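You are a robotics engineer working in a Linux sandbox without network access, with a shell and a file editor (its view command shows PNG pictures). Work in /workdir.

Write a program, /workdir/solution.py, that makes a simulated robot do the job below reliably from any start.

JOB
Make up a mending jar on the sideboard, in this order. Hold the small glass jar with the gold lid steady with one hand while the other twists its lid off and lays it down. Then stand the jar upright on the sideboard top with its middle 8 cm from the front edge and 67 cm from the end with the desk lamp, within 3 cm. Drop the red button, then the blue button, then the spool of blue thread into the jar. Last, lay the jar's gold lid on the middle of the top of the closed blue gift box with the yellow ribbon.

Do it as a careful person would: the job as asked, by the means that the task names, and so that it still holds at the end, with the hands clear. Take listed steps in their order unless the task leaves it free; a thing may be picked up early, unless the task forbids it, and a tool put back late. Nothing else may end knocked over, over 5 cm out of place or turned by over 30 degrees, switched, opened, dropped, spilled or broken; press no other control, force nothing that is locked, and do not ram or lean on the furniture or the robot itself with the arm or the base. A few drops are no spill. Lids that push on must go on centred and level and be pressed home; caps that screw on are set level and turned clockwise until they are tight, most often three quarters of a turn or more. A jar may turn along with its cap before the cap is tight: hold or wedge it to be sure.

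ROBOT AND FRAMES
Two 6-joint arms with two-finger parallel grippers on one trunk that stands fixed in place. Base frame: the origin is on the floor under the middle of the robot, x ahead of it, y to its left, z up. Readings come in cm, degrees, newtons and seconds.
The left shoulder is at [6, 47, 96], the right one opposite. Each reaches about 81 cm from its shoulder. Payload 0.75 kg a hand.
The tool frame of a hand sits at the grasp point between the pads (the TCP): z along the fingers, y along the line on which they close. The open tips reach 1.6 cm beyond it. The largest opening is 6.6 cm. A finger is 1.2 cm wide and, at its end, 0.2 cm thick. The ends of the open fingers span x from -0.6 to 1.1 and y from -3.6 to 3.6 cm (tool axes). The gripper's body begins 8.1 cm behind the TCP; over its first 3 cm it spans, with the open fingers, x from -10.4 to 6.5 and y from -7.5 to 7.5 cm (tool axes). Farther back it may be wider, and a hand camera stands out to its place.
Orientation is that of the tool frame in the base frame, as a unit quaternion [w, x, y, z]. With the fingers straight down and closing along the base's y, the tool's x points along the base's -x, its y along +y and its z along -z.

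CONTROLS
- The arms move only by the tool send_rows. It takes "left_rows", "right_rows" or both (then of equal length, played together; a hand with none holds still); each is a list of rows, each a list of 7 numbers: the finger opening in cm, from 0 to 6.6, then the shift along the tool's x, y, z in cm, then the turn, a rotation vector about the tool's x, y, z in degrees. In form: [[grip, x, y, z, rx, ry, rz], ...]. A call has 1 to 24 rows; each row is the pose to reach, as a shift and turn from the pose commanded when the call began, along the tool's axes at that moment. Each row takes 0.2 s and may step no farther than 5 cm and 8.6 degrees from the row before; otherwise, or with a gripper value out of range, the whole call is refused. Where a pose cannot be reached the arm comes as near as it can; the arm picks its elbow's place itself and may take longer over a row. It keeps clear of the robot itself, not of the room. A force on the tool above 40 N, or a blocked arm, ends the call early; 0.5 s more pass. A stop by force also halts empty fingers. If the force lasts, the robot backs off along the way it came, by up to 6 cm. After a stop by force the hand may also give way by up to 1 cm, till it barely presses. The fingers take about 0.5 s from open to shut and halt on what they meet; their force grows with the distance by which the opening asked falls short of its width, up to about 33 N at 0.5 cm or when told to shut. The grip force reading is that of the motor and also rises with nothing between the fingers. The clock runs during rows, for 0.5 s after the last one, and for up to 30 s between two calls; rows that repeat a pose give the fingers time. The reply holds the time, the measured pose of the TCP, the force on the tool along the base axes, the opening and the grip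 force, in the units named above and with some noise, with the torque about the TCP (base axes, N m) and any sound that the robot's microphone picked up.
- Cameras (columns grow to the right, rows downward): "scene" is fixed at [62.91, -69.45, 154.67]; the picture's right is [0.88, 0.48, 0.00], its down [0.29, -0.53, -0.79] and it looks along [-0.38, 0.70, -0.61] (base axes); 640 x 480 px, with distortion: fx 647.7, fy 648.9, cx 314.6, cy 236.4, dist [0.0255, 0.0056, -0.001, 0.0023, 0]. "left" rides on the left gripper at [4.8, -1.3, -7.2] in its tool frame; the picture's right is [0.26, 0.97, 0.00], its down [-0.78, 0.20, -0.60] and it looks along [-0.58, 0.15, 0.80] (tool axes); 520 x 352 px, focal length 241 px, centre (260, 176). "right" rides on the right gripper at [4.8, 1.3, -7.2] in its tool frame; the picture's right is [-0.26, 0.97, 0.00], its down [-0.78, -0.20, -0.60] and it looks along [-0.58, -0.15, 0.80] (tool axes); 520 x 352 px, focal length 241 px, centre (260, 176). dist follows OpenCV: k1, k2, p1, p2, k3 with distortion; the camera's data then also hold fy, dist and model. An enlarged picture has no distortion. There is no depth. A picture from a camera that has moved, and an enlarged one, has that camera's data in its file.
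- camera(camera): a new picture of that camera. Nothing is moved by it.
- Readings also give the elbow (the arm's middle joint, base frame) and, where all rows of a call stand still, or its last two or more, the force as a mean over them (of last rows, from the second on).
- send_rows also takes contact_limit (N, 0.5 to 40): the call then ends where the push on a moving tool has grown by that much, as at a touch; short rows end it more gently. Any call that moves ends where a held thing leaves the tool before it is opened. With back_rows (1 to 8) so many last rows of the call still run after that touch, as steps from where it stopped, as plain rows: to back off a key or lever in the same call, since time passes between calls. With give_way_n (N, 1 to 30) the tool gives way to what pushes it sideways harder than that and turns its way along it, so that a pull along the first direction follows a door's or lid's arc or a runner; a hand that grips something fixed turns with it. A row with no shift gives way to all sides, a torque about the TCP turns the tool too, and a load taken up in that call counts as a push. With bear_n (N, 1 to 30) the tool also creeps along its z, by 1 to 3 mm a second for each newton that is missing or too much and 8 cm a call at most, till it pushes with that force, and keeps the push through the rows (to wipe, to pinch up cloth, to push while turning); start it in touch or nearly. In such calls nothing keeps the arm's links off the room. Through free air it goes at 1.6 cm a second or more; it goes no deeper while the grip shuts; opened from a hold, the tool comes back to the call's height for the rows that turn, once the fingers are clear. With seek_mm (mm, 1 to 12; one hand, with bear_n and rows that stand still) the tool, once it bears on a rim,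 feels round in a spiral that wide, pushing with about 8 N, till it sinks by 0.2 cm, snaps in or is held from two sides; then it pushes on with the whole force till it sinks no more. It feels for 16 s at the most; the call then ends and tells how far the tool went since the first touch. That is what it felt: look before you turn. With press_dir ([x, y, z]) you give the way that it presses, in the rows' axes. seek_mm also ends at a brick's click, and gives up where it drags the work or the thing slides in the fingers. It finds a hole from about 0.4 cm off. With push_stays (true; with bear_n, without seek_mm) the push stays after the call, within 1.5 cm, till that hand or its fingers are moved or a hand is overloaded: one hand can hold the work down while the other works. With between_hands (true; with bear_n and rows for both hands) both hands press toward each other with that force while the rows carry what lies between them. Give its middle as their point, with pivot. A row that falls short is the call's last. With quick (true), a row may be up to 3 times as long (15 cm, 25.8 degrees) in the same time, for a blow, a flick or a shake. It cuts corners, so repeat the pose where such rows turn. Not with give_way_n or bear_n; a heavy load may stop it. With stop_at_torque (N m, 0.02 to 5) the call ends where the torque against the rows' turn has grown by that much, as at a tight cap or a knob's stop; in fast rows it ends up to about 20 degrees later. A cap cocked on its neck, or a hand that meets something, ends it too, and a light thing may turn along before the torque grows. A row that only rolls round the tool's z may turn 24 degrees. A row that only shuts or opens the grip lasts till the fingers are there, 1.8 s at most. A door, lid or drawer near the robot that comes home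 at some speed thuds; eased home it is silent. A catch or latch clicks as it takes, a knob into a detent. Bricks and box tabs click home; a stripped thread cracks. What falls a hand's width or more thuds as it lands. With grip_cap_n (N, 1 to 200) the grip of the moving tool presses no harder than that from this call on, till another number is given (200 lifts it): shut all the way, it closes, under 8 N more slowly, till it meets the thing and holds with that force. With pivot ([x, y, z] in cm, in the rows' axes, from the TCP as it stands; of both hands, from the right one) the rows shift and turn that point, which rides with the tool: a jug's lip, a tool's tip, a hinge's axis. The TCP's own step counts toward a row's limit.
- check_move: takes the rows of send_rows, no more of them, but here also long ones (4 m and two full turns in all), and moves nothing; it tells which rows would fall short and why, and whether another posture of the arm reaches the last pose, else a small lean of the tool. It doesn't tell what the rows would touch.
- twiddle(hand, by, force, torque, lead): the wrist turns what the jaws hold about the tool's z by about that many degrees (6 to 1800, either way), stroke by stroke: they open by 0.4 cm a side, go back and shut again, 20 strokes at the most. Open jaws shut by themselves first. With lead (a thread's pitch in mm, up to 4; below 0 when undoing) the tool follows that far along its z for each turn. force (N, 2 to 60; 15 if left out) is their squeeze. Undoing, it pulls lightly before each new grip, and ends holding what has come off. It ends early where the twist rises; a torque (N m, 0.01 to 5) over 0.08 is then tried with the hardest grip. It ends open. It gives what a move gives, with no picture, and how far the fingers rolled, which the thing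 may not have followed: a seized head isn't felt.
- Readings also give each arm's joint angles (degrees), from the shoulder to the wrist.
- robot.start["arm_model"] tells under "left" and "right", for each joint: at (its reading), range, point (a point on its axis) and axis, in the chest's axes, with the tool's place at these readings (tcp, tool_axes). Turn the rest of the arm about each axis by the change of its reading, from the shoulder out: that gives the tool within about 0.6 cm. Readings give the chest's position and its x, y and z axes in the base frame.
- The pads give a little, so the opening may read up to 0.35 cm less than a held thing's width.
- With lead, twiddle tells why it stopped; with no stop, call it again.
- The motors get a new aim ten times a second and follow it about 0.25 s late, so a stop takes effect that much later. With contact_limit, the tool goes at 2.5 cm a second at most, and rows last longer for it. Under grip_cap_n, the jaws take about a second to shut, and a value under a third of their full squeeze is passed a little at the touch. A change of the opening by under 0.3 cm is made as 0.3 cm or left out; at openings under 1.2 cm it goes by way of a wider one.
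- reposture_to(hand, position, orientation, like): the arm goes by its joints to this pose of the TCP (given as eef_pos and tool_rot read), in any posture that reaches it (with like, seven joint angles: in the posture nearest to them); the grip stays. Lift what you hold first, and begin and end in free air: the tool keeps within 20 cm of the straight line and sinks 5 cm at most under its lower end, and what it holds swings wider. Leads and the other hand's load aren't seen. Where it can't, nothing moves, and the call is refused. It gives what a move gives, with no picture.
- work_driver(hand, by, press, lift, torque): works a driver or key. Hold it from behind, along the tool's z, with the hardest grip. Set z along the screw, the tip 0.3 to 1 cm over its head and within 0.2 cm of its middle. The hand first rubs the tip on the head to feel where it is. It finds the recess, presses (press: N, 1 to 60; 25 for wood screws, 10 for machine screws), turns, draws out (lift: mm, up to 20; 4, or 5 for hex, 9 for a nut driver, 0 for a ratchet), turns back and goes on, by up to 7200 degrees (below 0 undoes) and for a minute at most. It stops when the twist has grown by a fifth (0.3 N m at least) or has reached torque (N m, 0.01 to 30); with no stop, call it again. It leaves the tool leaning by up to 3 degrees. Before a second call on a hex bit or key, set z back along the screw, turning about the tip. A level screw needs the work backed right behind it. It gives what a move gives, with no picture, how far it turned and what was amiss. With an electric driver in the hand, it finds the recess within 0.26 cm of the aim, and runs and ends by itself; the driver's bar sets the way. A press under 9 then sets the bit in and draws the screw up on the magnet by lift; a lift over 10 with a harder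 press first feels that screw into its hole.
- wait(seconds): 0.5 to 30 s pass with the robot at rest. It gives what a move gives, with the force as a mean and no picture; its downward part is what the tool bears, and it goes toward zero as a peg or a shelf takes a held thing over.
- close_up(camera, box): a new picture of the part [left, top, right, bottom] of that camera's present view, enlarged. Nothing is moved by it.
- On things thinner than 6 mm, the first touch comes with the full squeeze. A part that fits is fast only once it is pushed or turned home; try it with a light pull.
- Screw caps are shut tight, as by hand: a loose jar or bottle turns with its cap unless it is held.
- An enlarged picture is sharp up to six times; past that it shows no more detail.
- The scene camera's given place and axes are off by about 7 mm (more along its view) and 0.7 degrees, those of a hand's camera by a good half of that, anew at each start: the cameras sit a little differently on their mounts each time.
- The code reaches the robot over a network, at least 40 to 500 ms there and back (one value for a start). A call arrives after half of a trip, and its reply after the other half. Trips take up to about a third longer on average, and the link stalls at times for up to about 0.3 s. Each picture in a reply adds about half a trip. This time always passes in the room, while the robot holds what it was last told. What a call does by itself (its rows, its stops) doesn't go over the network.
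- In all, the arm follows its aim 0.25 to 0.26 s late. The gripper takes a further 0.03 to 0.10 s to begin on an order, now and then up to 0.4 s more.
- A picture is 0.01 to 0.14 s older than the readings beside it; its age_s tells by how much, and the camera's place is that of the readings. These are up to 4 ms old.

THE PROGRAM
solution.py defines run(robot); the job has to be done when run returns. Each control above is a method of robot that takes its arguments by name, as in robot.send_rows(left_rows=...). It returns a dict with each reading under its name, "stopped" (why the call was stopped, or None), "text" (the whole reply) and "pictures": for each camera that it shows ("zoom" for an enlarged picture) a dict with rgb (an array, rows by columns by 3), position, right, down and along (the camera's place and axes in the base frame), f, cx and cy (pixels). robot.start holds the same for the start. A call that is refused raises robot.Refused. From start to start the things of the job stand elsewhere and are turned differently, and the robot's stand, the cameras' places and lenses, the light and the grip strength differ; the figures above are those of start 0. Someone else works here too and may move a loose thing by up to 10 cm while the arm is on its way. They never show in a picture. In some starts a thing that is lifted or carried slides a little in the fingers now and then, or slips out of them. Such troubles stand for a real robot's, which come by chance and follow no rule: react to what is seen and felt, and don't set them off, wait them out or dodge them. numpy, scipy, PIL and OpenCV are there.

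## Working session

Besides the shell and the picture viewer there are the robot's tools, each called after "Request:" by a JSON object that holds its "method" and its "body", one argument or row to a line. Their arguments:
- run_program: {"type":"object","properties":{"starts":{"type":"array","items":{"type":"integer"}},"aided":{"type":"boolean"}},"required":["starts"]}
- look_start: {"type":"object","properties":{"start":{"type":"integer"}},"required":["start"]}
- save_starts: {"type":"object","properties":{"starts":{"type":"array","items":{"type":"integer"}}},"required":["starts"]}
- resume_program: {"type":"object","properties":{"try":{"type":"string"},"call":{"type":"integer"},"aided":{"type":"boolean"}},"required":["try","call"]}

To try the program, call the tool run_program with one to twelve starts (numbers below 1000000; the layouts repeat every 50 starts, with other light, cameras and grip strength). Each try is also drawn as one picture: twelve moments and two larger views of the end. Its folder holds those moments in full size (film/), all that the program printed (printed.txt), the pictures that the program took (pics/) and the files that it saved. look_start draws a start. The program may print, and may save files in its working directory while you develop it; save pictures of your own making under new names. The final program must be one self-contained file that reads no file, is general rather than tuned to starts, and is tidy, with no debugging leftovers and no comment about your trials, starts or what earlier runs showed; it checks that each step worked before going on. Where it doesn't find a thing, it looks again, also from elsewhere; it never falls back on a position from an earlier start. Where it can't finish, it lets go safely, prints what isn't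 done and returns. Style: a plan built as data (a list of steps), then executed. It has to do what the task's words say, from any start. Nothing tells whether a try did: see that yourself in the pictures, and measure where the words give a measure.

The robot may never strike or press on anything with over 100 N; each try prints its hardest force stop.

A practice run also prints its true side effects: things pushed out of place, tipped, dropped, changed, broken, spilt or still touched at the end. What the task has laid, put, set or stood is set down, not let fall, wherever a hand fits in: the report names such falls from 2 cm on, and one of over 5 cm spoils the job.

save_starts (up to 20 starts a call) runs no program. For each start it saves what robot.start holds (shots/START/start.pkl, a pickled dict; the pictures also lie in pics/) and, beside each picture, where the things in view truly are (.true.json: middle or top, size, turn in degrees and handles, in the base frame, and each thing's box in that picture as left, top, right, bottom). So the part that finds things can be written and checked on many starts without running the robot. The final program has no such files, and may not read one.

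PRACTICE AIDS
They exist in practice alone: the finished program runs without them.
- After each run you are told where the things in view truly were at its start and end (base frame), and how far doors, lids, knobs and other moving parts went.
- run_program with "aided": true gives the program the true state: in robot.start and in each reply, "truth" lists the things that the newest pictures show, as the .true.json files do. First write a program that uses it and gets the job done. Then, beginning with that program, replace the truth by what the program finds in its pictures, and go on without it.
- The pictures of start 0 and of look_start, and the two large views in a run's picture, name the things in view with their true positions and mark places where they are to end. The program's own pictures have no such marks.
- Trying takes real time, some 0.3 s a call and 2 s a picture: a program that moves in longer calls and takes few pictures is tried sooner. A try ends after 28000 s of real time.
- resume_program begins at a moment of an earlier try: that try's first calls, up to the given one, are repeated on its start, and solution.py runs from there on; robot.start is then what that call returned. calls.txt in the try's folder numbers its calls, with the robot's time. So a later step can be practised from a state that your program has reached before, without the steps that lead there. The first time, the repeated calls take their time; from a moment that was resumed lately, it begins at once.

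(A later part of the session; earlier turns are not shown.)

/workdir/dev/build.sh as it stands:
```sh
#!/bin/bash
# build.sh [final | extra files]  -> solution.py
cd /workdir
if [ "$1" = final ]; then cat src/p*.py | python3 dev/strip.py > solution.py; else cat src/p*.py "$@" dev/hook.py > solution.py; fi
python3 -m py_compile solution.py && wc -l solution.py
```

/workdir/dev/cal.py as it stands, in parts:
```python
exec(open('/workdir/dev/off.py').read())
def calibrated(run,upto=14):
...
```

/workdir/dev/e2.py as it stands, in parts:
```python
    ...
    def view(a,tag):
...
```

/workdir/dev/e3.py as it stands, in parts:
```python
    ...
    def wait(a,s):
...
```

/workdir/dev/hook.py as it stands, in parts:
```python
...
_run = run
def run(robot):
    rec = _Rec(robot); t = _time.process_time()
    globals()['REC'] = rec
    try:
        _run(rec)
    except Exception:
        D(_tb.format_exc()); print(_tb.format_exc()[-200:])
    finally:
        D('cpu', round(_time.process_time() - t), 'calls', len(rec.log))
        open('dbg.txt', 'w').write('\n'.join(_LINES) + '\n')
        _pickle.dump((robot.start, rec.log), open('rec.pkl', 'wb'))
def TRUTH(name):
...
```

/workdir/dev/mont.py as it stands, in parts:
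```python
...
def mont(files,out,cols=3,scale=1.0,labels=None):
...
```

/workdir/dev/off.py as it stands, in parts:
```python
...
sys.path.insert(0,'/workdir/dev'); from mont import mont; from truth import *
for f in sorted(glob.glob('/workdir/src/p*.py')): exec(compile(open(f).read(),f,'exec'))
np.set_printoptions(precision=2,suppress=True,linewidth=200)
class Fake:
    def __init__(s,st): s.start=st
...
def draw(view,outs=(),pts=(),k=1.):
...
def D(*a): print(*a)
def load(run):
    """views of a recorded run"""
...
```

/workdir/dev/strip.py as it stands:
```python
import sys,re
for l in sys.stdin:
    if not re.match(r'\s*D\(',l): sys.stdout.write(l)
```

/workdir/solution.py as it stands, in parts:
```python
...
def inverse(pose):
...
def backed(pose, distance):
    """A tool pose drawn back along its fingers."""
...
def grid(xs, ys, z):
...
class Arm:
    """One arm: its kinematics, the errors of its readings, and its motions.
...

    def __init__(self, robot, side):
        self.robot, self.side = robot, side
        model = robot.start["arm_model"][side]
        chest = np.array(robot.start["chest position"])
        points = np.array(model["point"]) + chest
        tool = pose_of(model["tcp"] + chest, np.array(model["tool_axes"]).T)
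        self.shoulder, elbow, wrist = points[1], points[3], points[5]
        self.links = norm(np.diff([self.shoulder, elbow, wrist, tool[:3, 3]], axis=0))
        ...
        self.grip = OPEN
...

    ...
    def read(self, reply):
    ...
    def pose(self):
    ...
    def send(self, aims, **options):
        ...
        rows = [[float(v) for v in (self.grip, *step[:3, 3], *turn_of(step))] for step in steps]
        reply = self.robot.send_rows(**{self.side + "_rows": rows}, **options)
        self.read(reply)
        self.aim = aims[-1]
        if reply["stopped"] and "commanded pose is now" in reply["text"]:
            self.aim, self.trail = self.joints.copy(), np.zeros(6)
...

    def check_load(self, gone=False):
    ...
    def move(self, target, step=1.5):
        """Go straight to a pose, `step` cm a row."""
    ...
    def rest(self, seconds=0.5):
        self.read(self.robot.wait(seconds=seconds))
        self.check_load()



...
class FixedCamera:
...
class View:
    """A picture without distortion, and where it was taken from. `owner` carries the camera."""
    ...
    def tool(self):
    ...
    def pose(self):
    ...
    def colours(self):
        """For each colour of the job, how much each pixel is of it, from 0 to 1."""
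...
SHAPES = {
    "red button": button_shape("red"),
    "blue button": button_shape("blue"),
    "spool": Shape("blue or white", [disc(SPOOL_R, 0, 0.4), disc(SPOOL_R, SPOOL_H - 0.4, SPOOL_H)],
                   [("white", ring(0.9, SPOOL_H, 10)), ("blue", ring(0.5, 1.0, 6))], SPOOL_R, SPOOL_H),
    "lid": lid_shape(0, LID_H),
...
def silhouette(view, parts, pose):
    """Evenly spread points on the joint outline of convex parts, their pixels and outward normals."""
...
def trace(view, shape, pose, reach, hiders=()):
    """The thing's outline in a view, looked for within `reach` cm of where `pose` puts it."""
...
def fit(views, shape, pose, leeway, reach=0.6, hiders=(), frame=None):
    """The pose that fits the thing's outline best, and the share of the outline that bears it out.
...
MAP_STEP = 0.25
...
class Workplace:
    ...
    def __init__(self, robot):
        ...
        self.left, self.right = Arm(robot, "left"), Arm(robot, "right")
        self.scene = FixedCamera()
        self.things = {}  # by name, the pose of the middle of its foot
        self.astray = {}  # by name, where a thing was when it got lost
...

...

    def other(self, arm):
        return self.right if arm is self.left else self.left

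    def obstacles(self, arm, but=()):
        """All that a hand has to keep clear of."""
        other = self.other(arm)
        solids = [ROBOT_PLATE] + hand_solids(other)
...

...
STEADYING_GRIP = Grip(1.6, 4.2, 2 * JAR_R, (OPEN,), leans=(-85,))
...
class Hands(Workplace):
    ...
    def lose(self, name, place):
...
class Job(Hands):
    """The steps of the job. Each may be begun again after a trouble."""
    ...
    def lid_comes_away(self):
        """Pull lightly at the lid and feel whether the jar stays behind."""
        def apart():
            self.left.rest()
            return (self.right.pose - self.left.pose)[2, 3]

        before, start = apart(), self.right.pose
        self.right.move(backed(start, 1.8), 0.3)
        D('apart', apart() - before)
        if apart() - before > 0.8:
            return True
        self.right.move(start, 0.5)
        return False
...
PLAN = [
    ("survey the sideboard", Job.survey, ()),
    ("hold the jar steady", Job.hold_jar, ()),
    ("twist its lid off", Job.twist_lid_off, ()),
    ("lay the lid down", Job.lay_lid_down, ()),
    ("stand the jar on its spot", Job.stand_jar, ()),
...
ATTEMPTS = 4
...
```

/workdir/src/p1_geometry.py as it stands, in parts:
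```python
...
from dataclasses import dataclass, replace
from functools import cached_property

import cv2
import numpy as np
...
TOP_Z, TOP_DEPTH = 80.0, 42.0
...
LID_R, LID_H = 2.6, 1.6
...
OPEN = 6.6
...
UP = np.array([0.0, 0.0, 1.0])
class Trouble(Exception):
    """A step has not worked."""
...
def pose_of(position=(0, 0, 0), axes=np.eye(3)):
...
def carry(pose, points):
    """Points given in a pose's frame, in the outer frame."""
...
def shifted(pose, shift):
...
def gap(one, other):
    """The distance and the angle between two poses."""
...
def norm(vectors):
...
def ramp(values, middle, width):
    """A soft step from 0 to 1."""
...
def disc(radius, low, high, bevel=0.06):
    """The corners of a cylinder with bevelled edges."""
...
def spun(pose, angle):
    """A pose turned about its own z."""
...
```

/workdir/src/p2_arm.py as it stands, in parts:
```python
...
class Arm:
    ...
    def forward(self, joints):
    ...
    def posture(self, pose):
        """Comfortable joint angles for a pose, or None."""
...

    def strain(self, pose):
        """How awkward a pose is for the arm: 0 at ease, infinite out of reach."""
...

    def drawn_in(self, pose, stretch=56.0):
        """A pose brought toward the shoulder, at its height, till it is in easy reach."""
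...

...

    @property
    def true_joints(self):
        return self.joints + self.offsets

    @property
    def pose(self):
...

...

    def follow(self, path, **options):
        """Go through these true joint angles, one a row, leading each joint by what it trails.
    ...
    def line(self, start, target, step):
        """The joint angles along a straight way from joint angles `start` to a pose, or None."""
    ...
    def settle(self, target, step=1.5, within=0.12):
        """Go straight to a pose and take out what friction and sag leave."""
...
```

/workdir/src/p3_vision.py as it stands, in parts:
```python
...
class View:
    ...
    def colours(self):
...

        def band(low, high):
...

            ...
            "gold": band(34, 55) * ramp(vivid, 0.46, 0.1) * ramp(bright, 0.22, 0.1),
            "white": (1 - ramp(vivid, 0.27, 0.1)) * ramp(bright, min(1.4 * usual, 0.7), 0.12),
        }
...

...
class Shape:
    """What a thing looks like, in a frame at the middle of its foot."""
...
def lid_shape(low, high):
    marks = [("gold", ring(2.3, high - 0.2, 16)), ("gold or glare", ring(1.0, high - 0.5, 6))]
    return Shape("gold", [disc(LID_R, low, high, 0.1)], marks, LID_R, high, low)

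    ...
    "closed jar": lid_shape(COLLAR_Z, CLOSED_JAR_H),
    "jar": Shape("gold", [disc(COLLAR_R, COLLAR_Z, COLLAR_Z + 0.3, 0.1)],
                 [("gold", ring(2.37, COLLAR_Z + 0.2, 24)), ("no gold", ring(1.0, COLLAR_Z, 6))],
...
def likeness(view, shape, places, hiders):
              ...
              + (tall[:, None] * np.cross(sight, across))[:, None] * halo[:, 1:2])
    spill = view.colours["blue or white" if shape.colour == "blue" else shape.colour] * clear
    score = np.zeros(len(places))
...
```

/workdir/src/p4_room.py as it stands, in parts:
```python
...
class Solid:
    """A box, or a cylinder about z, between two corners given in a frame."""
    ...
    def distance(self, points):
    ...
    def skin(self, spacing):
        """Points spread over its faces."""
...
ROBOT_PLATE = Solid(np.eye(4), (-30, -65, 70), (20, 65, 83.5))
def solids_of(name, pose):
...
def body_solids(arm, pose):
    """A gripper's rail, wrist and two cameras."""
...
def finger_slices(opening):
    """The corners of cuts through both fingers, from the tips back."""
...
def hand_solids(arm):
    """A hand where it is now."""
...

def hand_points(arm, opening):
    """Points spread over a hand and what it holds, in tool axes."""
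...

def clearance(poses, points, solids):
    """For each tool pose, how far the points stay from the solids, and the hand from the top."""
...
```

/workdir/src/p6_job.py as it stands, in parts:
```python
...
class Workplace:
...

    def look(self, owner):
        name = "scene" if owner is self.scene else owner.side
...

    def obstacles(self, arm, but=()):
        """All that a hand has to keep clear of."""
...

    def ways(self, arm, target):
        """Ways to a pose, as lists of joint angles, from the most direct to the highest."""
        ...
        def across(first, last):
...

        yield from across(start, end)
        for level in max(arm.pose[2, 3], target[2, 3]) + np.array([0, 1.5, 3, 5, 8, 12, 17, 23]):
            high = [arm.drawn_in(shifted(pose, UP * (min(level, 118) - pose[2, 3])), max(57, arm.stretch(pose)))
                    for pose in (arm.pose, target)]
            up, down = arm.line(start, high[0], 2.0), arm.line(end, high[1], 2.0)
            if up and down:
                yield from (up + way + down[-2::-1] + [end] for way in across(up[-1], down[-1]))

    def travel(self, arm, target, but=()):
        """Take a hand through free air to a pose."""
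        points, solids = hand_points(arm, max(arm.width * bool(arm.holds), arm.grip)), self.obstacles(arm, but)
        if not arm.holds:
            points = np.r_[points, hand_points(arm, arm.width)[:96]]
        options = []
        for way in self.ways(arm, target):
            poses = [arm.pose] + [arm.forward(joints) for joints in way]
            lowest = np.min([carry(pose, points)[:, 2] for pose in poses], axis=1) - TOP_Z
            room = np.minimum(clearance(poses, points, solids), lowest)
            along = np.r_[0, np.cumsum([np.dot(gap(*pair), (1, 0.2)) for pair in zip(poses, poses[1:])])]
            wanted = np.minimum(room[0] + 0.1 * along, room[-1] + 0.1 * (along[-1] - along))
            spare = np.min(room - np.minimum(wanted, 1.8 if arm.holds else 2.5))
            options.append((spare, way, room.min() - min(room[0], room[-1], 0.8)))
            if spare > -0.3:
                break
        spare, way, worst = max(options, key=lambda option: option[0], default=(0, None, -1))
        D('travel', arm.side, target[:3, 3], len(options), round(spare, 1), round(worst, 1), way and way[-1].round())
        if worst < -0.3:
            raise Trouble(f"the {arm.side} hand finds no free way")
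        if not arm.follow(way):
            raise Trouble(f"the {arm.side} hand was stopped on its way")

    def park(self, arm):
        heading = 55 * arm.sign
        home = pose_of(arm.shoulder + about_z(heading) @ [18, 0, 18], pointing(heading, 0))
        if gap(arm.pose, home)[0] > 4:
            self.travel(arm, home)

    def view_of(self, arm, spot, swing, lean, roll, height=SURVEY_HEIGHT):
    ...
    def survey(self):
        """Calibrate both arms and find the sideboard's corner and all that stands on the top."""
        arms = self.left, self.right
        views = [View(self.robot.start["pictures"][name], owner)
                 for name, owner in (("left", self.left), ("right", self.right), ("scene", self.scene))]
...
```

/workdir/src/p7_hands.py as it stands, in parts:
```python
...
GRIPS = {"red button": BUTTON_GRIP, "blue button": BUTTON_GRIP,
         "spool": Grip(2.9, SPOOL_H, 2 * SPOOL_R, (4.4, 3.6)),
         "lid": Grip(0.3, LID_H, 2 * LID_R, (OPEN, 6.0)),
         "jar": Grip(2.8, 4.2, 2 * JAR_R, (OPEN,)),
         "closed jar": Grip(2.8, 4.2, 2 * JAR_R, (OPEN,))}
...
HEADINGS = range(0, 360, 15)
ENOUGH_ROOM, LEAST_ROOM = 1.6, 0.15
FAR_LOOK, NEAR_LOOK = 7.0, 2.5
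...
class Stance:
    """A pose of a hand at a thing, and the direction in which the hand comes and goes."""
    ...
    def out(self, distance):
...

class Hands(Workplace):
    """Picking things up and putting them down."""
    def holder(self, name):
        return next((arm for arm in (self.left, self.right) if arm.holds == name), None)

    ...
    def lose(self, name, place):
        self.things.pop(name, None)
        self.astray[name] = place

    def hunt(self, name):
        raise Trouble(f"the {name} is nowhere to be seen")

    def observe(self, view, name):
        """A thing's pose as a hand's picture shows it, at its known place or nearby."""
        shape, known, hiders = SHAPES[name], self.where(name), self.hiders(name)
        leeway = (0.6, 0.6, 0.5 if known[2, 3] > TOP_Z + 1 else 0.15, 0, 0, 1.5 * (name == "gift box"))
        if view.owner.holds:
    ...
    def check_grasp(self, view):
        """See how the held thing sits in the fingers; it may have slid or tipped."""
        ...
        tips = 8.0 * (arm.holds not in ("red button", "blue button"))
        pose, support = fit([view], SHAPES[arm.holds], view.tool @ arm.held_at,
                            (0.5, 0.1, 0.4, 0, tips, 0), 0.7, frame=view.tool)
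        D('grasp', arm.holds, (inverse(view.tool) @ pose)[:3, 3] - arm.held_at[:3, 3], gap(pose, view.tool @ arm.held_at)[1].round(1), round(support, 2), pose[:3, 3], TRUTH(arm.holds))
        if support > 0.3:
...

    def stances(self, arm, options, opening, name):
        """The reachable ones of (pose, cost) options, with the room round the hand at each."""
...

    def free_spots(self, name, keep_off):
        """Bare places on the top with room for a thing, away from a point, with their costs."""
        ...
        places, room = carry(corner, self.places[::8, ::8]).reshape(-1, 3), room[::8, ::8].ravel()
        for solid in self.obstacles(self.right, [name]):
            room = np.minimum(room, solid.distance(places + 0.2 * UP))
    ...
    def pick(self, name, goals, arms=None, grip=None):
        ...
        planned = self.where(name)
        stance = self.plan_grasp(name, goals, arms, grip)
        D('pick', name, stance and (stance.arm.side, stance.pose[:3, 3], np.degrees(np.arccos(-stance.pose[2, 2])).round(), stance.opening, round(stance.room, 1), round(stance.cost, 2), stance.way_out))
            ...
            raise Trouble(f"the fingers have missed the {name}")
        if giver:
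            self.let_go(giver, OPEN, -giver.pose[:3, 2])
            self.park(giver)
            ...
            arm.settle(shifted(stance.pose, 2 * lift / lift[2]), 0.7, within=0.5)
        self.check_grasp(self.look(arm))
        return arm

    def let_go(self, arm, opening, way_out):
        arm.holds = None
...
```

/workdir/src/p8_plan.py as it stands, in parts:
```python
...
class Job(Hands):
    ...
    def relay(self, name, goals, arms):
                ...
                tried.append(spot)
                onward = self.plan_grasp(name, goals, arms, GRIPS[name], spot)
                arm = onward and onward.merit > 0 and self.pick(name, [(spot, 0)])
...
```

```bash
cd /workdir/runs/014_start4/pics; ls *.png | tail -11 | tr '\n' ' '; python3 /workdir/dev/mont.py /workdir/dev/m1.png 4 0.7 $(ls *.png | tail -9 | head -8)
```

```text
041_right.png 044_right.png 053_left.png 057_left.png 065_left.png 071_left.png 078_right.png 083_right.png 096_right.png 101_right.png 110_right.png 
```

View /workdir/dev/m1.png

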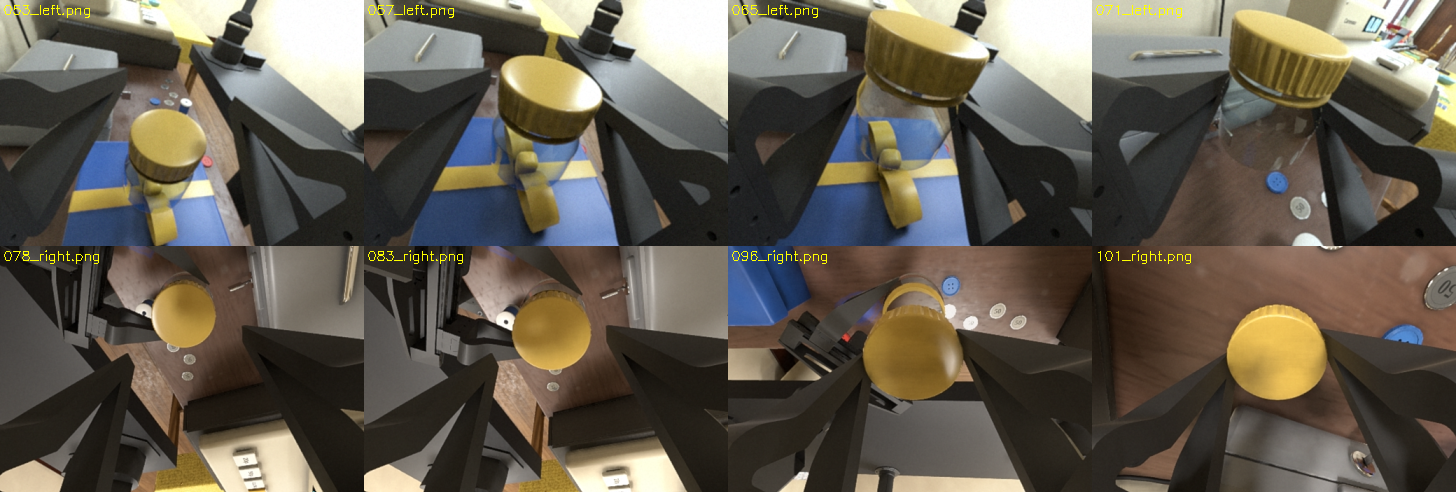

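```bash
cd /workdir; cat > dev/sub.py <<'E'
def sub(f,a,b,n=1):
    f='/workdir/src/'+{'g':'p1_geometry','a':'p2_arm','v':'p3_vision','r':'p4_room','s':'p5_survey','j':'p6_job','h':'p7_hands','p':'p8_plan'}.get(f,f)+'.py'
    s=open(f).read(); assert a in s,(f,a); open(f,'w').write(s.replace(a,b,n))
def between(f,a,b,new):
    f='/workdir/src/'+{'g':'p1_geometry','a':'p2_arm','v':'p3_vision','r':'p4_room','s':'p5_survey','j':'p6_job','h':'p7_hands','p':'p8_plan'}.get(f,f)+'.py'
    s=open(f).read(); i=s.index(a); k=s.index(b,i+1) if b else len(s); open(f,'w').write(s[:i]+new+s[k:])
E
python3 - <<'E'
import sys; sys.path.insert(0,'/workdir/dev')
from sub import *
sub('a','''    def __init__(self, robot, side):
        self.robot, self.side = robot, side
''','''    def __init__(self, robot, side):
        self.robot, self.side = robot, side
        self.other = None  # the other arm
''')
sub('a','''        reply = self.robot.send_rows(**{self.side + "_rows": rows}, **options)
        self.read(reply)
''','''        reply = self.robot.send_rows(**{self.side + "_rows": rows}, **options)
        self.read(reply)
        self.other.read(reply)
''')
sub('a','''        self.read(self.robot.wait(seconds=seconds))
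        self.check_load()
''','''        reply = self.robot.wait(seconds=seconds)
        self.read(reply)
        self.other.read(reply)
        self.check_load()
''')
sub('j','''        self.scene = FixedCamera()
''','''        self.left.other, self.right.other = self.right, self.left
        self.scene = FixedCamera()
''')
sub('j','''    def other(self, arm):
        return self.right if arm is self.left else self.left

''','')
sub('j','self.other(arm)','arm.other',9)
sub('h','self.other(arm)','arm.other',9)
sub('p','''        def apart():
            self.left.rest()
            return (self.right.pose - self.left.pose)[2, 3]

        before, start = apart(), self.right.pose
        self.right.move(backed(start, 1.8), 0.3)
        D('apart', apart() - before)
        if apart() - before > 0.8:
            return True
''','''        start, jar = self.right.pose, self.left.pose
        self.right.move(backed(start, 1.8), 0.3)
        D('apart', (self.right.pose - start)[2, 3], (self.left.pose - jar)[2, 3])
        if (self.right.pose - start)[2, 3] - (self.left.pose - jar)[2, 3] > 0.8:
            return True
''')
between('p','def run(robot):',None,'''def execute(job, plan):
    for done, (what, step, arguments) in enumerate(plan):
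        for _ in range(ATTEMPTS):
            try:
                D('==', what, SNAP(job, what))
                step(job, *arguments)
                break
            except (Trouble, job.robot.Refused) as trouble:
                print(f"{what}: {trouble}")
                D('TROUBLE', trouble, len(job.robot.log))
                if isinstance(trouble, Slip):
                    job.lose(trouble.name, trouble.place)
        else:
            print("Not done:", "; ".join(what for what, _, _ in plan[done:]))
            return


def run(robot):
    execute(Job(robot), PLAN)
''')
s=open('/workdir/dev/hook.py').read()
s=s.replace("_pickle.dump((robot.start, rec.log), open('rec.pkl', 'wb'))","_pickle.dump((robot.start, rec.log), open('rec.pkl', 'wb')); _pickle.dump(_SNAPS, open('snaps.pkl', 'wb'))")
s+='''
_SNAPS = []
def SNAP(job, what):
    import copy
    arms = {a.side: {k: v for k, v in a.__dict__.items() if k not in ('robot', 'other', 'errors')} for a in (job.left, job.right)}
    rest = {k: v for k, v in job.__dict__.items() if k not in ('robot', 'left', 'right', 'scene', 'places')}
    if rest['bare'] is not None: rest['bare'] = rest['bare'].astype(np.float16)
    _SNAPS.append(copy.deepcopy((what, len(REC.log) + globals().get('CALL0', 0), arms, job.scene.mount, rest)))
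    return _SNAPS[-1][1]
'''
open('/workdir/dev/hook.py','w').write(s)
open('/workdir/dev/restore.py','w').write('''
def restore(robot, snap):
    what, call, arms, mount, rest = snap
    job = Job.__new__(Job); job.__dict__.update(rest); job.robot = robot
    for side, d in arms.items():
        a = Arm.__new__(Arm); a.__dict__.update(d); a.robot = robot; setattr(job, side, a)
        a.errors = [(a.offsets, (1.2, 0.6, 0.6, 3, 3, 3)), (a.mount, (0.35, 0.35, 0.6, 0.35, 0.35, 0.35))]
    job.left.other, job.right.other = job.right, job.left
    job.scene = FixedCamera(); job.scene.mount[:] = mount
    if job.bare is not None:
        job.bare = job.bare.astype(np.float32); job.places = grid(np.arange(-2, 44, MAP_STEP), np.arange(-140, 0, MAP_STEP), 0)
    return job
''')
open('/workdir/dev/resume.sh','w').write('''#!/bin/bash
# resume.sh run call -> solution.py that goes on from the snapshot taken at that call
cd /workdir
python3 - "$1" "$2" <<'P'
import sys,pickle,zlib,base64
snap=[s for s in pickle.load(open(f'runs/{sys.argv[1]}/snaps.pkl','rb')) if s[1]==int(sys.argv[2])][0]
blob=base64.b64encode(zlib.compress(pickle.dumps(snap))).decode()
open('dev/_res.py','w').write(open('dev/restore.py').read()+f"""
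CALL0 = {snap[1]}
def run(robot):
    import pickle,zlib,base64
    snap = pickle.loads(zlib.decompress(base64.b64decode('{blob}')))
    execute(restore(robot, snap), PLAN[[p[0] for p in PLAN].index(snap[0]):])
""")
P
dev/build.sh dev/_res.py
''')
s=open('/workdir/dev/off.py').read()
s+='''
def SNAP(*a): return ''
exec(open('/workdir/dev/restore.py').read())
def job_at(run,call=None):
    snaps=pickle.load(open(f'/workdir/runs/{run}/snaps.pkl','rb'))
    return restore(None,snaps[-1] if call is None else [s for s in snaps if s[1]==call][0])
def views_of(run):
    """job (last snapshot) and all views of a run, calibrated; view.call = call number"""
    job=job_at(run);st,log=pickle.load(open(f'/workdir/runs/{run}/rec.pkl','rb'));own={'left':job.left,'right':job.right,'scene':job.scene};views=[]
    for i,(n,kw,r) in enumerate(log):
        if 'left_eef_pos' in r: job.left.read(r);job.right.read(r)
        for k,p in (r.get('pictures') or {}).items():
            v=View(p,own[kw['camera']]);v.call=i+1;v.truth=r.get('truth');views.append(v)
    return job,views
'''
open('/workdir/dev/off.py','w').write(s)
E
chmod +x dev/resume.sh
cat > dev/t10.py <<'E'
exec(open('/workdir/dev/cal.py').read())
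own,views,things,log=calibrated('014_start4')
ims=[]
for v in views[14:18]:
    n='closed jar'
    start=things.get(n) if v is views[14] or v is views[15] else v.tool@inverse(STEADYING_GRIP.pose(0,-85))
    p,sup=fit([v],SHAPES[n],start,(.6,.6,.5,0,0,0),.7)
    o=trace(v,SHAPES[n],p,.1); print(v.call,p[:3,3],sup,o.share)
    ims.append(draw(v,[o],[silhouette(v,SHAPES[n].parts,p)[1]]))
    ims.append(cv2.cvtColor((v.colours['gold']*255).astype(np.uint8),cv2.COLOR_GRAY2BGR))
mont(ims,'/workdir/dev/m1.png',4,.75)
v=views[15];hsv=cv2.cvtColor(v.smooth,cv2.COLOR_RGB2HSV)
for y in range(85,200,9): print(y,hsv[y,240],hsv[y,300])
E
python3 dev/t10.py
```

```text
43 [44.49 12.59 92.43] 0.5333333333333333 0.5833333333333334
46 [44.54 12.68 92.89] 0.39999999999999997 0.43333333333333335
53 [44.51 12.6  94.98] 0.38333333333333336 0.43333333333333335
58 [ 40.04 -11.24  90.9 ] 0.3666666666666667 0.4
85 [46.08  0.51  0.82] [49.11  0.12  0.15]
94 [45.63  0.5   0.84] [45.69  0.5   0.29]
103 [46.64  0.51  0.81] [45.88  0.44  0.85]
112 [46.3   0.52  0.81] [44.54  0.39  0.87]
121 [46.33  0.53  0.8 ] [47.05  0.32  0.89]
130 [46.89  0.53  0.8 ] [48.99  0.25  0.92]
139 [46.4   0.53  0.79] [50.46  0.2   0.94]
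148 [43.76  0.7   0.34] [54.21  0.18  0.95]
157 [44.41  0.68  0.33] [46.36  0.27  0.86]
166 [43.05  0.66  0.3 ] [41.67  0.62  0.28]
175 [43.06  0.68  0.26] [43.15  0.66  0.24]
184 [42.87  0.69  0.24] [42.8   0.62  0.23]
193 [33.11  0.35  0.14] [41.32  0.59  0.23]
```

View /workdir/dev/m1.png

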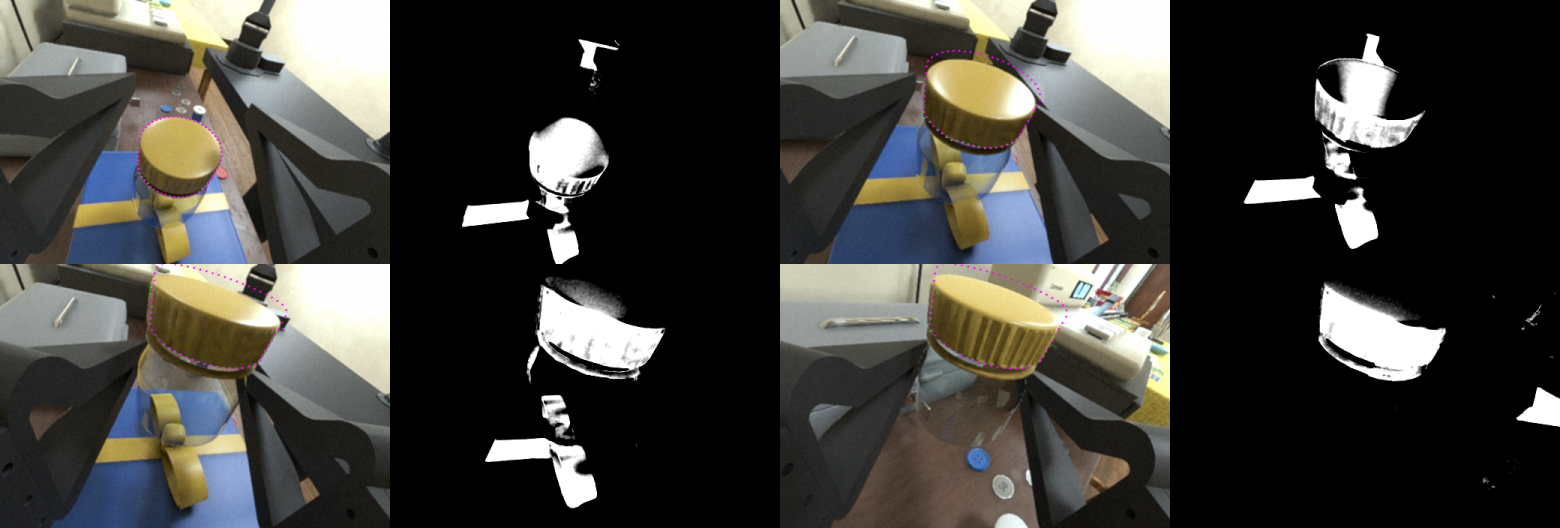

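```bash
cd /workdir; python3 - <<'E'
import sys; sys.path.insert(0,'/workdir/dev')
from sub import *
sub('v','''            "white":''','''            "goldish": band(34, 58) * ramp(vivid, 0.33, 0.3) * ramp(bright, 0.12, 0.08),
            "white":''')
sub('v','''    return Shape("gold", [disc(LID_R, low''','''    return Shape("goldish", [disc(LID_R, low''')
sub('v','''"jar": Shape("gold",''','''"jar": Shape("goldish",''')
sub('v','''    spill = view.colours["blue or white" if shape.colour == "blue" else shape.colour] * clear''','''    spill = view.colours[{"blue": "blue or white", "goldish": "gold"}.get(shape.colour, shape.colour)] * clear''')
sub('h','0.5 if known[2, 3] > TOP_Z + 1 else 0.15','0.4 if self.holder(name) else 0.15')
E
python3 dev/t10.py | head -4
cat > dev/t11.py <<'E'
exec(open('/workdir/dev/cal.py').read())
own,views,things,log=calibrated('014_start4')
L,R=own['left'],own['right'];L.other,R.other=R,L
for n,kw,r in log:
    if 'left_eef_pos' in r: L.read(r);R.read(r)
jar=L.pose@inverse(STEADYING_GRIP.pose(0,-85))
print(jar,L.pose)
sol=hand_solids(L)
for lean in (0,16,32):
  row=[]
  for h in range(-90,136,15):
    p=pose_of(jar[:3,3])@GRIPS['jar'].pose(h,lean)
    pts=carry(p,hand_points(R,OPEN));d=[s.distance(pts).min() for s in sol]
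    row.append(f'{min(d):.1f}({np.argmin(d)})')
  print(lean,' '.join(row))
E
python3 dev/t11.py
```

```text
43 [44.51 12.59 92.41] 0.65 0.65
46 [44.53 12.67 92.42] 0.5333333333333333 0.5333333333333333
53 [44.65 12.75 94.56] 0.6166666666666667 0.6333333333333333
58 [ 39.96 -11.05  91.  ] 0.31666666666666665 0.31666666666666665
[[ -0.7   -0.71  -0.    40.  ]
 [  0.71  -0.7    0.   -10.86]
 [ -0.     0.     1.    90.02]
 [  0.     0.     0.     1.  ]] [[  0.06  -0.71   0.7   39.67]
 [ -0.06  -0.7   -0.71 -10.51]
 [  1.     0.    -0.08  92.39]
 [  0.     0.     0.     1.  ]]
0 -0.5(11) -0.6(11) -0.5(11) -0.4(10) -0.5(5) -0.5(5) -0.4(5) 0.1(6) 0.9(7) 0.8(2) 0.4(2) 0.1(12) -0.4(11) -0.6(11) -0.5(11) -0.4(10)
16 -0.3(11) -0.5(11) -0.6(11) -0.4(4) -0.6(5) -0.5(5) -0.3(5) 0.4(5) 0.7(2) 0.9(2) 0.5(13) -0.1(12) -0.4(11) -0.6(11) -0.5(11) -0.4(4)
32 -0.3(11) -0.5(11) -0.7(11) -0.4(4) -0.7(5) -0.5(5) -0.3(2) 0.1(2) 1.1(2) 0.8(13) -0.0(13) -0.2(12) -0.3(11) -0.7(11) -0.5(11) -0.4(4)
```

View /workdir/dev/m1.png

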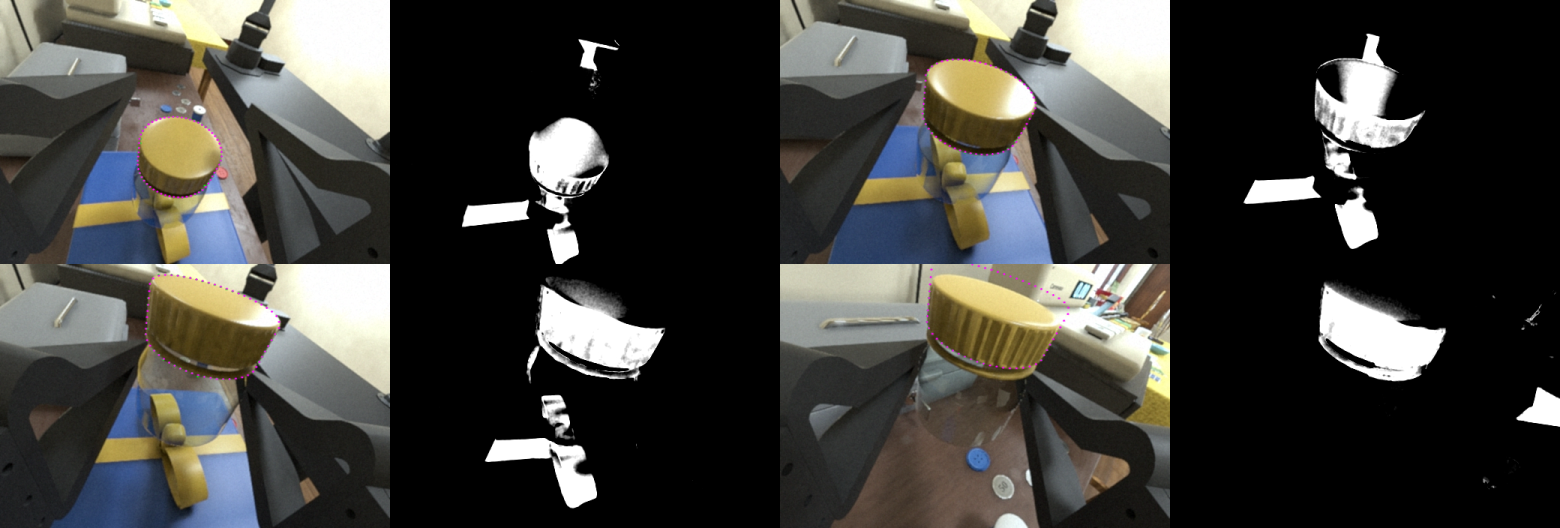

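```bash
cd /workdir; python3 - <<'E'
import sys; sys.path.insert(0,'/workdir/dev')
from sub import *
between('j','    def obstacles(','    def ways(','''    def standing(self, but=None):
        """The solids of all that stands about, but for one thing."""
        if "corner" not in self.things:
            return [ROBOT_PLATE, Solid(np.eye(4), (22, -90, 0), (90, 90, TOP_Z + 22))]
        return [ROBOT_PLATE] + [solid for name, pose in self.things.items() if name != but
                                for solid in solids_of(name, pose)]

''')
sub('j','''    def travel(self, arm, target, but=()):
        """Take a hand through free air to a pose."""
        points, solids = hand_points(arm, max(arm.width * bool(arm.holds), arm.grip)), self.obstacles(arm, but)
        if not arm.holds:
            points = np.r_[points, hand_points(arm, arm.width)[:96]]
''','''    def travel(self, arm, target):
        """Take a hand through free air to a pose."""
        points = np.concatenate([hand_points(arm, max(arm.width, arm.grip))]
                                + [solid.skin(1.8) for solid in load_solids(arm, np.eye(4))])
        solids = self.standing() + hand_solids(arm.other) + load_solids(arm.other, arm.other.pose)
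''')
between('r','def hand_points(','def clearance(','''def load_solids(arm, pose):
    """What a hand at a pose holds."""
    return solids_of(arm.holds, pose @ arm.held_at) if arm.holds else []


def hand_points(arm, opening):
    """Points spread over a hand, in tool axes."""
    cuts = finger_slices(opening)
    return np.concatenate([cuts.reshape(-1, 3), cuts[:, :, 1::2].mean(2).reshape(-1, 3)]
                          + [solid.skin(1.8) for solid in body_solids(arm, np.eye(4))])


''')
between('h','    def stances(','    def free_spots(','''    def obstacles(self, name):
        """What a hand at a thing has to keep clear of; idle hands are got out of the way."""
        solids = self.standing(but=name)
        for arm in self.arms:
            if arm.holds and arm.holds != name:
                solids += hand_solids(arm) + load_solids(arm, arm.pose)
        return solids

    def plan_grasp(self, name, start, goals, arms, grip):
        """The best stance from which to take a thing and bring it to one of the (pose, cost) goals."""
        there, giver = self.obstacles(name), self.holder(name)
        here = there + (hand_solids(giver) if giver else [])
        stances = []
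        for arm in arms:
            for lean in grip.leans:
                ends = stances_at(arm, [(goal @ grip.pose(heading, lean), cost) for goal, cost in goals
                                        for heading in HEADINGS[::2]], grip.openings[-1], there)
                if not ends:
                    continue
                onward = ENOUGH_ROOM - max(end.merit for end in ends) + 0.004 * abs(lean)
                for narrower, opening in enumerate(grip.openings):
                    stances += stances_at(arm, [(start @ grip.pose(heading, lean), onward + 0.2 * narrower)
                                                for heading in HEADINGS], opening, here)
        return best_stance(stances, here)

    def plan_release(self, arm, goals, opening):
        """The best stance that has the held thing at one of the (pose, cost) goals."""
        solids = self.obstacles(arm.holds)
        options = [(spun(goal, heading) @ inverse(arm.held_at), cost) for goal, cost in goals for heading in HEADINGS]
        stance = best_stance(stances_at(arm, options, opening, solids), solids)
        D('release', arm.holds, stance and (stance.pose[:3, 3], round(stance.room, 1), round(stance.cost, 2), stance.way_out))
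        if stance is None:
            raise Trouble(f"the {arm.side} hand cannot bring the {arm.holds} where it has to go")
        return stance

''')
sub('h','''class Hands(Workplace):''','''def stances_at(arm, options, opening, solids):
    """Those of the (pose, cost) options that the hand reaches and has room at."""
    tips = finger_slices(opening)[:, 0].reshape(-1, 3)
    options = [(pose, cost + arm.strain(pose)) for pose, cost in options]
    options = [(pose, cost) for pose, cost in options
               if cost < np.inf and carry(pose, tips)[:, 2].min() > TOP_Z - 0.6]
    rooms = clearance([pose for pose, _ in options], hand_points(arm, opening), solids) if options else []
    return [Stance(arm, pose, opening, room, cost)
            for (pose, cost), room in zip(options, rooms) if room > LEAST_ROOM]


def best_stance(stances, solids):
    """The best of these stances, given its best way out; None if none has a free one."""
    best = None
    for stance in sorted(stances, key=lambda each: -each.merit)[:80]:
        if best and best.merit >= stance.merit:
            break
        points, back = hand_points(stance.arm, stance.opening), -stance.pose[:3, 2]
        for cost, way in ((0, back), (0.05, UP), (0.02, back + UP), (0.15, back * [2.5, 2.5, 1])):
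            option = replace(stance, way_out=way / norm(way), cost=stance.cost + cost)
            poses = [option.out(distance) for distance in (0.7, 1.5, 2.5, 4, 5.5, FAR_LOOK)]
            option.room = min(stance.room, clearance(poses, points, solids).min())
            if (option.room > LEAST_ROOM and (best is None or option.merit > best.merit)
                    and stance.arm.strain(poses[-1]) < np.inf):
                best = option
    return best


class Hands(Workplace):''')
sub('h','''        for solid in self.obstacles(self.right, [name]):''','''        for solid in self.standing(but=name):''')
sub('h','''self.plan_grasp(name, goals, arms, grip)''','''self.plan_grasp(name, planned, goals, arms, grip)''')
sub('p','''self.plan_grasp(name, goals, arms, GRIPS[name], spot)''','''self.plan_grasp(name, spot, goals, arms, GRIPS[name])''')
sub('h','(self.left, self.right)','self.arms',9)
sub('p','(self.left, self.right)','self.arms',9)
sub('j','''        arms = self.left, self.right
''','''        arms = self.arms
''')
sub('j','''    def look(self''','''    @property
    def arms(self):
        return self.left, self.right

    def look(self''')
sub('h','''        pose, support = fit([view], SHAPES[arm.holds], view.tool @ arm.held_at,
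                            (0.5, 0.1, 0.4, 0, tips, 0), 0.7, frame=view.tool)
''','''        pose, support = None, -1
        for slid in ((0, 0, 0), (0.6, 0, 0), (-0.6, 0, 0), (0, 0, 0.7), (0, 0, -0.5)):
            if support < 0.55:
                found = fit([view], SHAPES[arm.holds], view.tool @ shifted(arm.held_at, slid),
                            (0.5, 0.1, 0.4, 0, tips, 0), 0.7, frame=view.tool)
                if found[1] > support + 0.05:
                    pose, support = found
''')
E
dev/build.sh
```

```text
1575 solution.py
```

Request:
{"method": "run_program", "body": {
  "starts": [4],
  "aided": true
}}

```text
start 4: the program ran to its end; ended at 188 s after 109 calls; force stops 0; side effects: jar small is still touched; picture: runs/015_start4/film.png
truly, at the start (base frame, cm): small honey jar middle [45.0, 13.0, 95.5], turned -90.0 degrees; sideboard top top [49.8, -4.0, 80.0], turned -90.0 degrees; coat button middle [31.3, 3.2, 80.2], turned -173.0 degrees; jar small top [45.0, 13.0, 92.7], turned -90.0 degrees; coat button middle [39.9, -15.9, 80.2], turned 98.0 degrees; thread spool middle [33.3, -11.3, 82.1], turned 11.0 degrees; small honey jar lid middle [45.0, 13.0, 98.2], turned -90.0 degrees; gift box lid middle [45.0, 13.0, 89.7], turned -90.0 degrees; fifty pence till key middle [41.0, -46.4, 93.4], slid to -0.0 (shut 0.0, open 0.4); one pound fifty till key middle [41.0, -52.0, 93.4], slid to -0.0 (shut 0.0, open 0.4); twenty pence till key middle [41.0, -40.8, 93.4], slid to -0.0 (shut 0.0, open 0.4); clear till key middle [41.0, -57.6, 93.4], slid to -0.0 (shut 0.0, open 0.4); cash till key middle [41.0, -63.2, 93.4], slid to -0.0 (shut 0.0, open 0.4); shop till middle [48.0, -52.0, 90.2], turned -90.0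 degrees; till drawer middle [42.6, -52.0, 83.2], slid to 0.0 (shut 0.0, open 15.0); gift box middle [45.0, 13.0, 84.8], turned -90.0 degrees
truly, at the end (base frame, cm): small honey jar middle [40.3, -11.0, 93.4], turned -30.0 degrees; sideboard top top [49.8, -4.0, 80.0], turned -90.0 degrees; coat button middle [31.3, 3.2, 80.2], turned -173.0 degrees; jar small top [40.3, -11.0, 90.6], turned -30.0 degrees; coat button middle [39.9, -15.9, 80.2], turned 98.0 degrees; thread spool middle [33.3, -11.3, 82.1], turned 11.0 degrees; small honey jar lid middle [43.0, -24.0, 80.8], turned 105.0 degrees; gift box lid middle [45.0, 13.0, 89.7], turned -90.0 degrees; cash box key middle [48.9, -13.1, 83.6], turned to 0.0 degrees (shut 0.0, open 90.0); coin middle [36.0, -16.0, 80.1], turned -90.0 degrees; coin middle [34.0, -20.0, 80.1], turned -90.0 degrees; cash box lid middle [57.8, -13.0, 87.6], turned to -0.0 degrees (shut 0.0, open 105.0); cash box middle [58.0, -13.0, 82.6], turned -90.0 degrees; coin middle [34.0, -28.0, 80.1], turned -90.0 degrees; gift box middle [45.0, 13.0, 84.8], turned -90.0 degrees; twenty pence till key middle [41.0, -40.8, 93.4], slid to -0.0 (shut 0.0, open 0.4)
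truly, parts that move: fifty pence till key slides from 0 (shut) to 4 (open) mm: -0 at the start, -0 to -0 on the way, -0 at the end; one pound fifty till key slides from 0 (shut) to 4 (open) mm: -0 at the start, -0 to -0 on the way, -0 at the end; twenty pence till key slides from 0 (shut) to 4 (open) mm: -0 at the start, -0 to -0 on the way, -0 at the end; clear till key slides from 0 (shut) to 4 (open) mm: -0 at the start, -0 to -0 on the way, -0 at the end; cash till key slides from 0 (shut) to 4 (open) mm: -0 at the start, -0 to -0 on the way, -0 at the end; till drawer slides from 0 (shut) to 150 (open) mm: 0 at the start, 0 to 0 on the way, 0 at the end; cash box key turns from 0 (shut) to 90 (open) degrees: 0 at the start, 0 to 0 on the way, 0 at the end; cash box lid turns from 0 (shut) to 105 (open) degrees: -0 at the start, -0 to -0 on the way, -0 at the end
stand the jar on its spot: the left hand finds no free way
arms, grip)
  File "solution.py", line 1271, in pick
    planned = self.where(name)
  File "solution.py", line 1173, in where
    return self.things[name]
           ~~~~~~~~~~~^^^^^^
KeyError: 'jar'
```

```bash
cd /workdir; cat > dev/d.sh <<'E'
#!/bin/bash
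# d.sh run [from-pattern]
grep -v '   settle' /workdir/runs/$1/dbg.txt | sed -n "/${2:-== hold}/,\$p" | sed -E 's/np.float(64|32)//g; s/array//g; s/ +/ /g' | cut -c1-${3:-190}
E
chmod +x dev/d.sh; dev/d.sh 015_start4 | head -42
```

```text
== hold the jar steady 37
pick closed jar ('left', ([44.59, 13.09, 94.53]), (85.0), 6.6, (1.9), (1.1), ([0.17, 0.65, 0.74]))
travel left [45.81 17.66 99.69] 3 -0.2 1.4 [13. 32. 91. 85. 89. 56.]
observe closed jar [44.6 12.69 92.46] [0.14 0.06 0.31] 0.73 [([45.0, 13.0], 92.3, 0)]
observe closed jar [44.6 12.73 92.41] [-0. 0.03 -0.05] 0.67 [([45.0, 13.0], 92.3, 0)]
width 5.38 [-0.01 -0.06 -0.03]
grasp closed jar [-0.04 0.05 0.1 ] 0.1 0.58 [44.99 14.67 94.36] [([45.4, 14.9], 94.2, 1)]
release closed jar (([ 39.64, -11.07, 93.38]), (2.5), (0.51), ([-0.7 , 0.71, 0.09]))
travel left [ 39.64 -11.07 93.38] 7 0.2 1.2 [ 66. 43. 86. 34. -39. 154.]
grasp closed jar [0.01 0.01 0.02] 0.3 0.5 [ 39.96 -11.36 90.89] [([40.6, -11.0], 91.1, 0)]
== twist its lid off 59
travel right [ 39.96 -11.37 102.8 ] 1 1.2 2.9 [ 46. 28. 55. -0. 97. 145.]
observe closed jar [ 39.57 -11.33 90.45] [-0.23 0.06 -0.01] 0.92 [([40.4, -11.0], 90.7, 0)]
observe closed jar [ 39.55 -11.31 90.42] [-0.24 0.08 0.01] 0.92 [([40.4, -11.0], 90.6, 0)]
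apart 1.532114185017889 -0.04006327179688185
grasp lid [-0.01 0.02 0.12] 1.3 0.7 [ 39.34 -11.13 99.78] [([40.2, -10.9], 100.0, 1)]
== lay the lid down 80
release lid (([ 41.83, -24.47, 81.95]), (2.4), (0.49), ([0.03, 0.02, 1. ]))
travel right [ 41.83 -24.47 83.95] 3 0.2 1.2 [32. 25. 99. 0. 58. -5.]
grasp lid [ 0.04 0.01 -0.06] 1.5 0.73 [ 41.63 -24.66 81.79] [([42.7, -24.2], 81.9, 2)]
 touch 0.3 [-0.1 -0.07 -0.26]
 touch 0.7 [ 0.02 -0.02 -0.28]
observe lid [ 41.92 -24.4 79.72] [ 0.05 0.08 -0.28] 1.0 [([43.0, -24.0], 80.0, 0)]
== stand the jar on its spot 93
pick jar ('right', ([ 39.77, -11.39, 94.61]), (24.0), 6.6, (1.0), (0.12), ([-0.28, -0.29, 0.91]))
travel right [ 37.78 -13.43 101. ] 3 0.1 1.8 [47. 5. 96. -1. 54. 2.]
observe jar [ 39.62 -11.27 90.01] [-0.14 0.08 0.02] 0.83 [([40.4, -10.9], 90.2, 0)]
observe jar [ 39.63 -11.25 89.9 ] [-0.13 0.11 -0.07] 0.75 [([40.4, -10.9], 90.2, 0)]
width 5.38 [-0.03 -0.07 -0.05]
travel left [ 16.3 32.26 114. ] 9 -2.0 -0.6 [ 55. -31. 103. 0. 108. 0.]
TROUBLE the left hand finds no free way 109
== stand the jar on its spot 109
Traceback (most recent call last):
 File "solution.py", line 1555, in run
 _run(rec)
 ~~~~^^^^^
 File "solution.py", line 1527, in run
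 execute(Job(robot), PLAN)
 ~~~~~~~^^^^^^^^^^^^^^^^^^
 File "solution.py", line 1514, in execute
 step(job, *arguments)
 ~~~~^^^^^^^^^^^^^^^^^
```

```bash
cd /workdir; python3 - <<'E'
import sys; sys.path.insert(0,'/workdir/dev')
from sub import *
between('j','        yield from across(start, end)','    def park(','''        yield from across(start, end)
        low = min(arm.pose[2, 3], target[2, 3])
        for back, rise in sorted(product((0, 6, 12), (0, 1.5, 3, 5, 8, 12, 17, 23, 30)), key=sum)[1:]:
            high = [arm.drawn_in(shifted(pose, UP * max(min(low + rise, 118) - pose[2, 3], 0)), 57.5)
                    for pose in (backed(arm.pose, back), target)]
            up, down = arm.line(start, high[0], 2.0), arm.line(end, high[1], 2.0)
            if up and down:
                yield from (up + way + down[-2::-1] + [end] for way in across(up[-1], down[-1]))

    def room_along(self, arm, poses):
        """How much room the hand and its load have at each of these poses."""
        points = np.concatenate([hand_points(arm, max(arm.width, arm.grip))]
                                + [solid.skin(1.8) for solid in load_solids(arm, np.eye(4))])
        solids = self.standing() + hand_solids(arm.other) + load_solids(arm.other, arm.other.pose)
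        lowest = np.min([carry(pose, points)[:, 2] for pose in poses], axis=1)
        return np.minimum(clearance(poses, points, solids), lowest - TOP_Z)

    def travel(self, arm, target):
        """Take a hand through free air to a pose."""
        options = []
        for way in self.ways(arm, target):
            poses = [arm.pose] + [arm.forward(joints) for joints in way]
            room = self.room_along(arm, poses)
            along = np.r_[0, np.cumsum([np.dot(gap(*pair), (1, 0.2)) for pair in zip(poses, poses[1:])])]
            wanted = np.minimum(room[0] + 0.1 * along, room[-1] + 0.1 * (along[-1] - along))
            spare = np.min(room - np.minimum(wanted, 1.8 if arm.holds else 2.5))
            options.append((spare, way, room.min() - min(room[0], room[-1], 0.8)))
            if spare > -0.3:
                break
        spare, way, worst = max(options, key=lambda option: option[0], default=(0, None, -1))
        D('travel', arm.side, target[:3, 3], len(options), round(spare, 1), round(worst, 1), way and way[-1].round())
        if worst < -0.3:
            raise Trouble(f"the {arm.side} hand finds no free way")
        if not arm.follow(way):
            raise Trouble(f"the {arm.side} hand was stopped on its way")

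''')
sub('g','from functools import cached_property\n','from functools import cached_property\nfrom itertools import product\n')
between('a','    def strain(','    def drawn_in(','''    def strain(self, pose, near=None):
        """How awkward a pose is for the arm, and how far for its wrist from the joint angles `near`."""
        stretch = self.stretch(pose)
        joints = self.posture(pose) if stretch < 58 else None
        if joints is None:
            return np.inf
        roll, bend, twist = np.abs(joints[3:])
        swing = 0 if near is None else np.abs(joints - near)[3:].sum()
        return 0.1 * max(stretch - 54, 0) + 0.002 * (roll + twist + swing) + 0.01 * max(25 - bend, 0)

''')
sub('h','def stances_at(arm, options, opening, solids):','def stances_at(arm, options, opening, solids, near=None):')
sub('h','cost + arm.strain(pose))','cost + arm.strain(pose, near))')
sub('h','''                onward = ENOUGH_ROOM - max(end.merit for end in ends) + 0.004 * abs(lean)
''','''                end = max(ends, key=lambda each: each.merit)
                onward = ENOUGH_ROOM - end.merit + 0.004 * abs(lean)
''')
sub('h','for heading in HEADINGS], opening, here)','for heading in HEADINGS], opening, here, arm.posture(end.pose))')
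sub('h','stances_at(arm, options, opening, solids), solids)','stances_at(arm, options, opening, solids, arm.true_joints), solids)')
between('h','''        if giver:
            self.let_go''','        self.check_grasp(self.look(arm))','''        self.things.pop(name, None)
        arm.holds, arm.held_at, arm.held_width = name, held_at, width
        if giver:
            self.let_go(giver, OPEN, -giver.pose[:3, 2])
            self.park(giver)
        else:
            self.lift(arm, stance)
''')
sub('h','''    def let_go(self''','''    def lift(self, arm, stance):
        """Raise the held thing a little: straight up, unless there is more room the way the hand came."""
        def room(way):
            return self.room_along(arm, [shifted(stance.pose, share * way) for share in (0.6, 1)]).min()

        slanted = 2 * stance.way_out / max(stance.way_out[2], 0.3)
        way = slanted if room(slanted) > room(2 * UP) + 0.2 else 2 * UP
        arm.settle(shifted(stance.pose, way), 0.7, within=0.5)

    def let_go(self''')
E
dev/build.sh
```

```text
1591 solution.py
```

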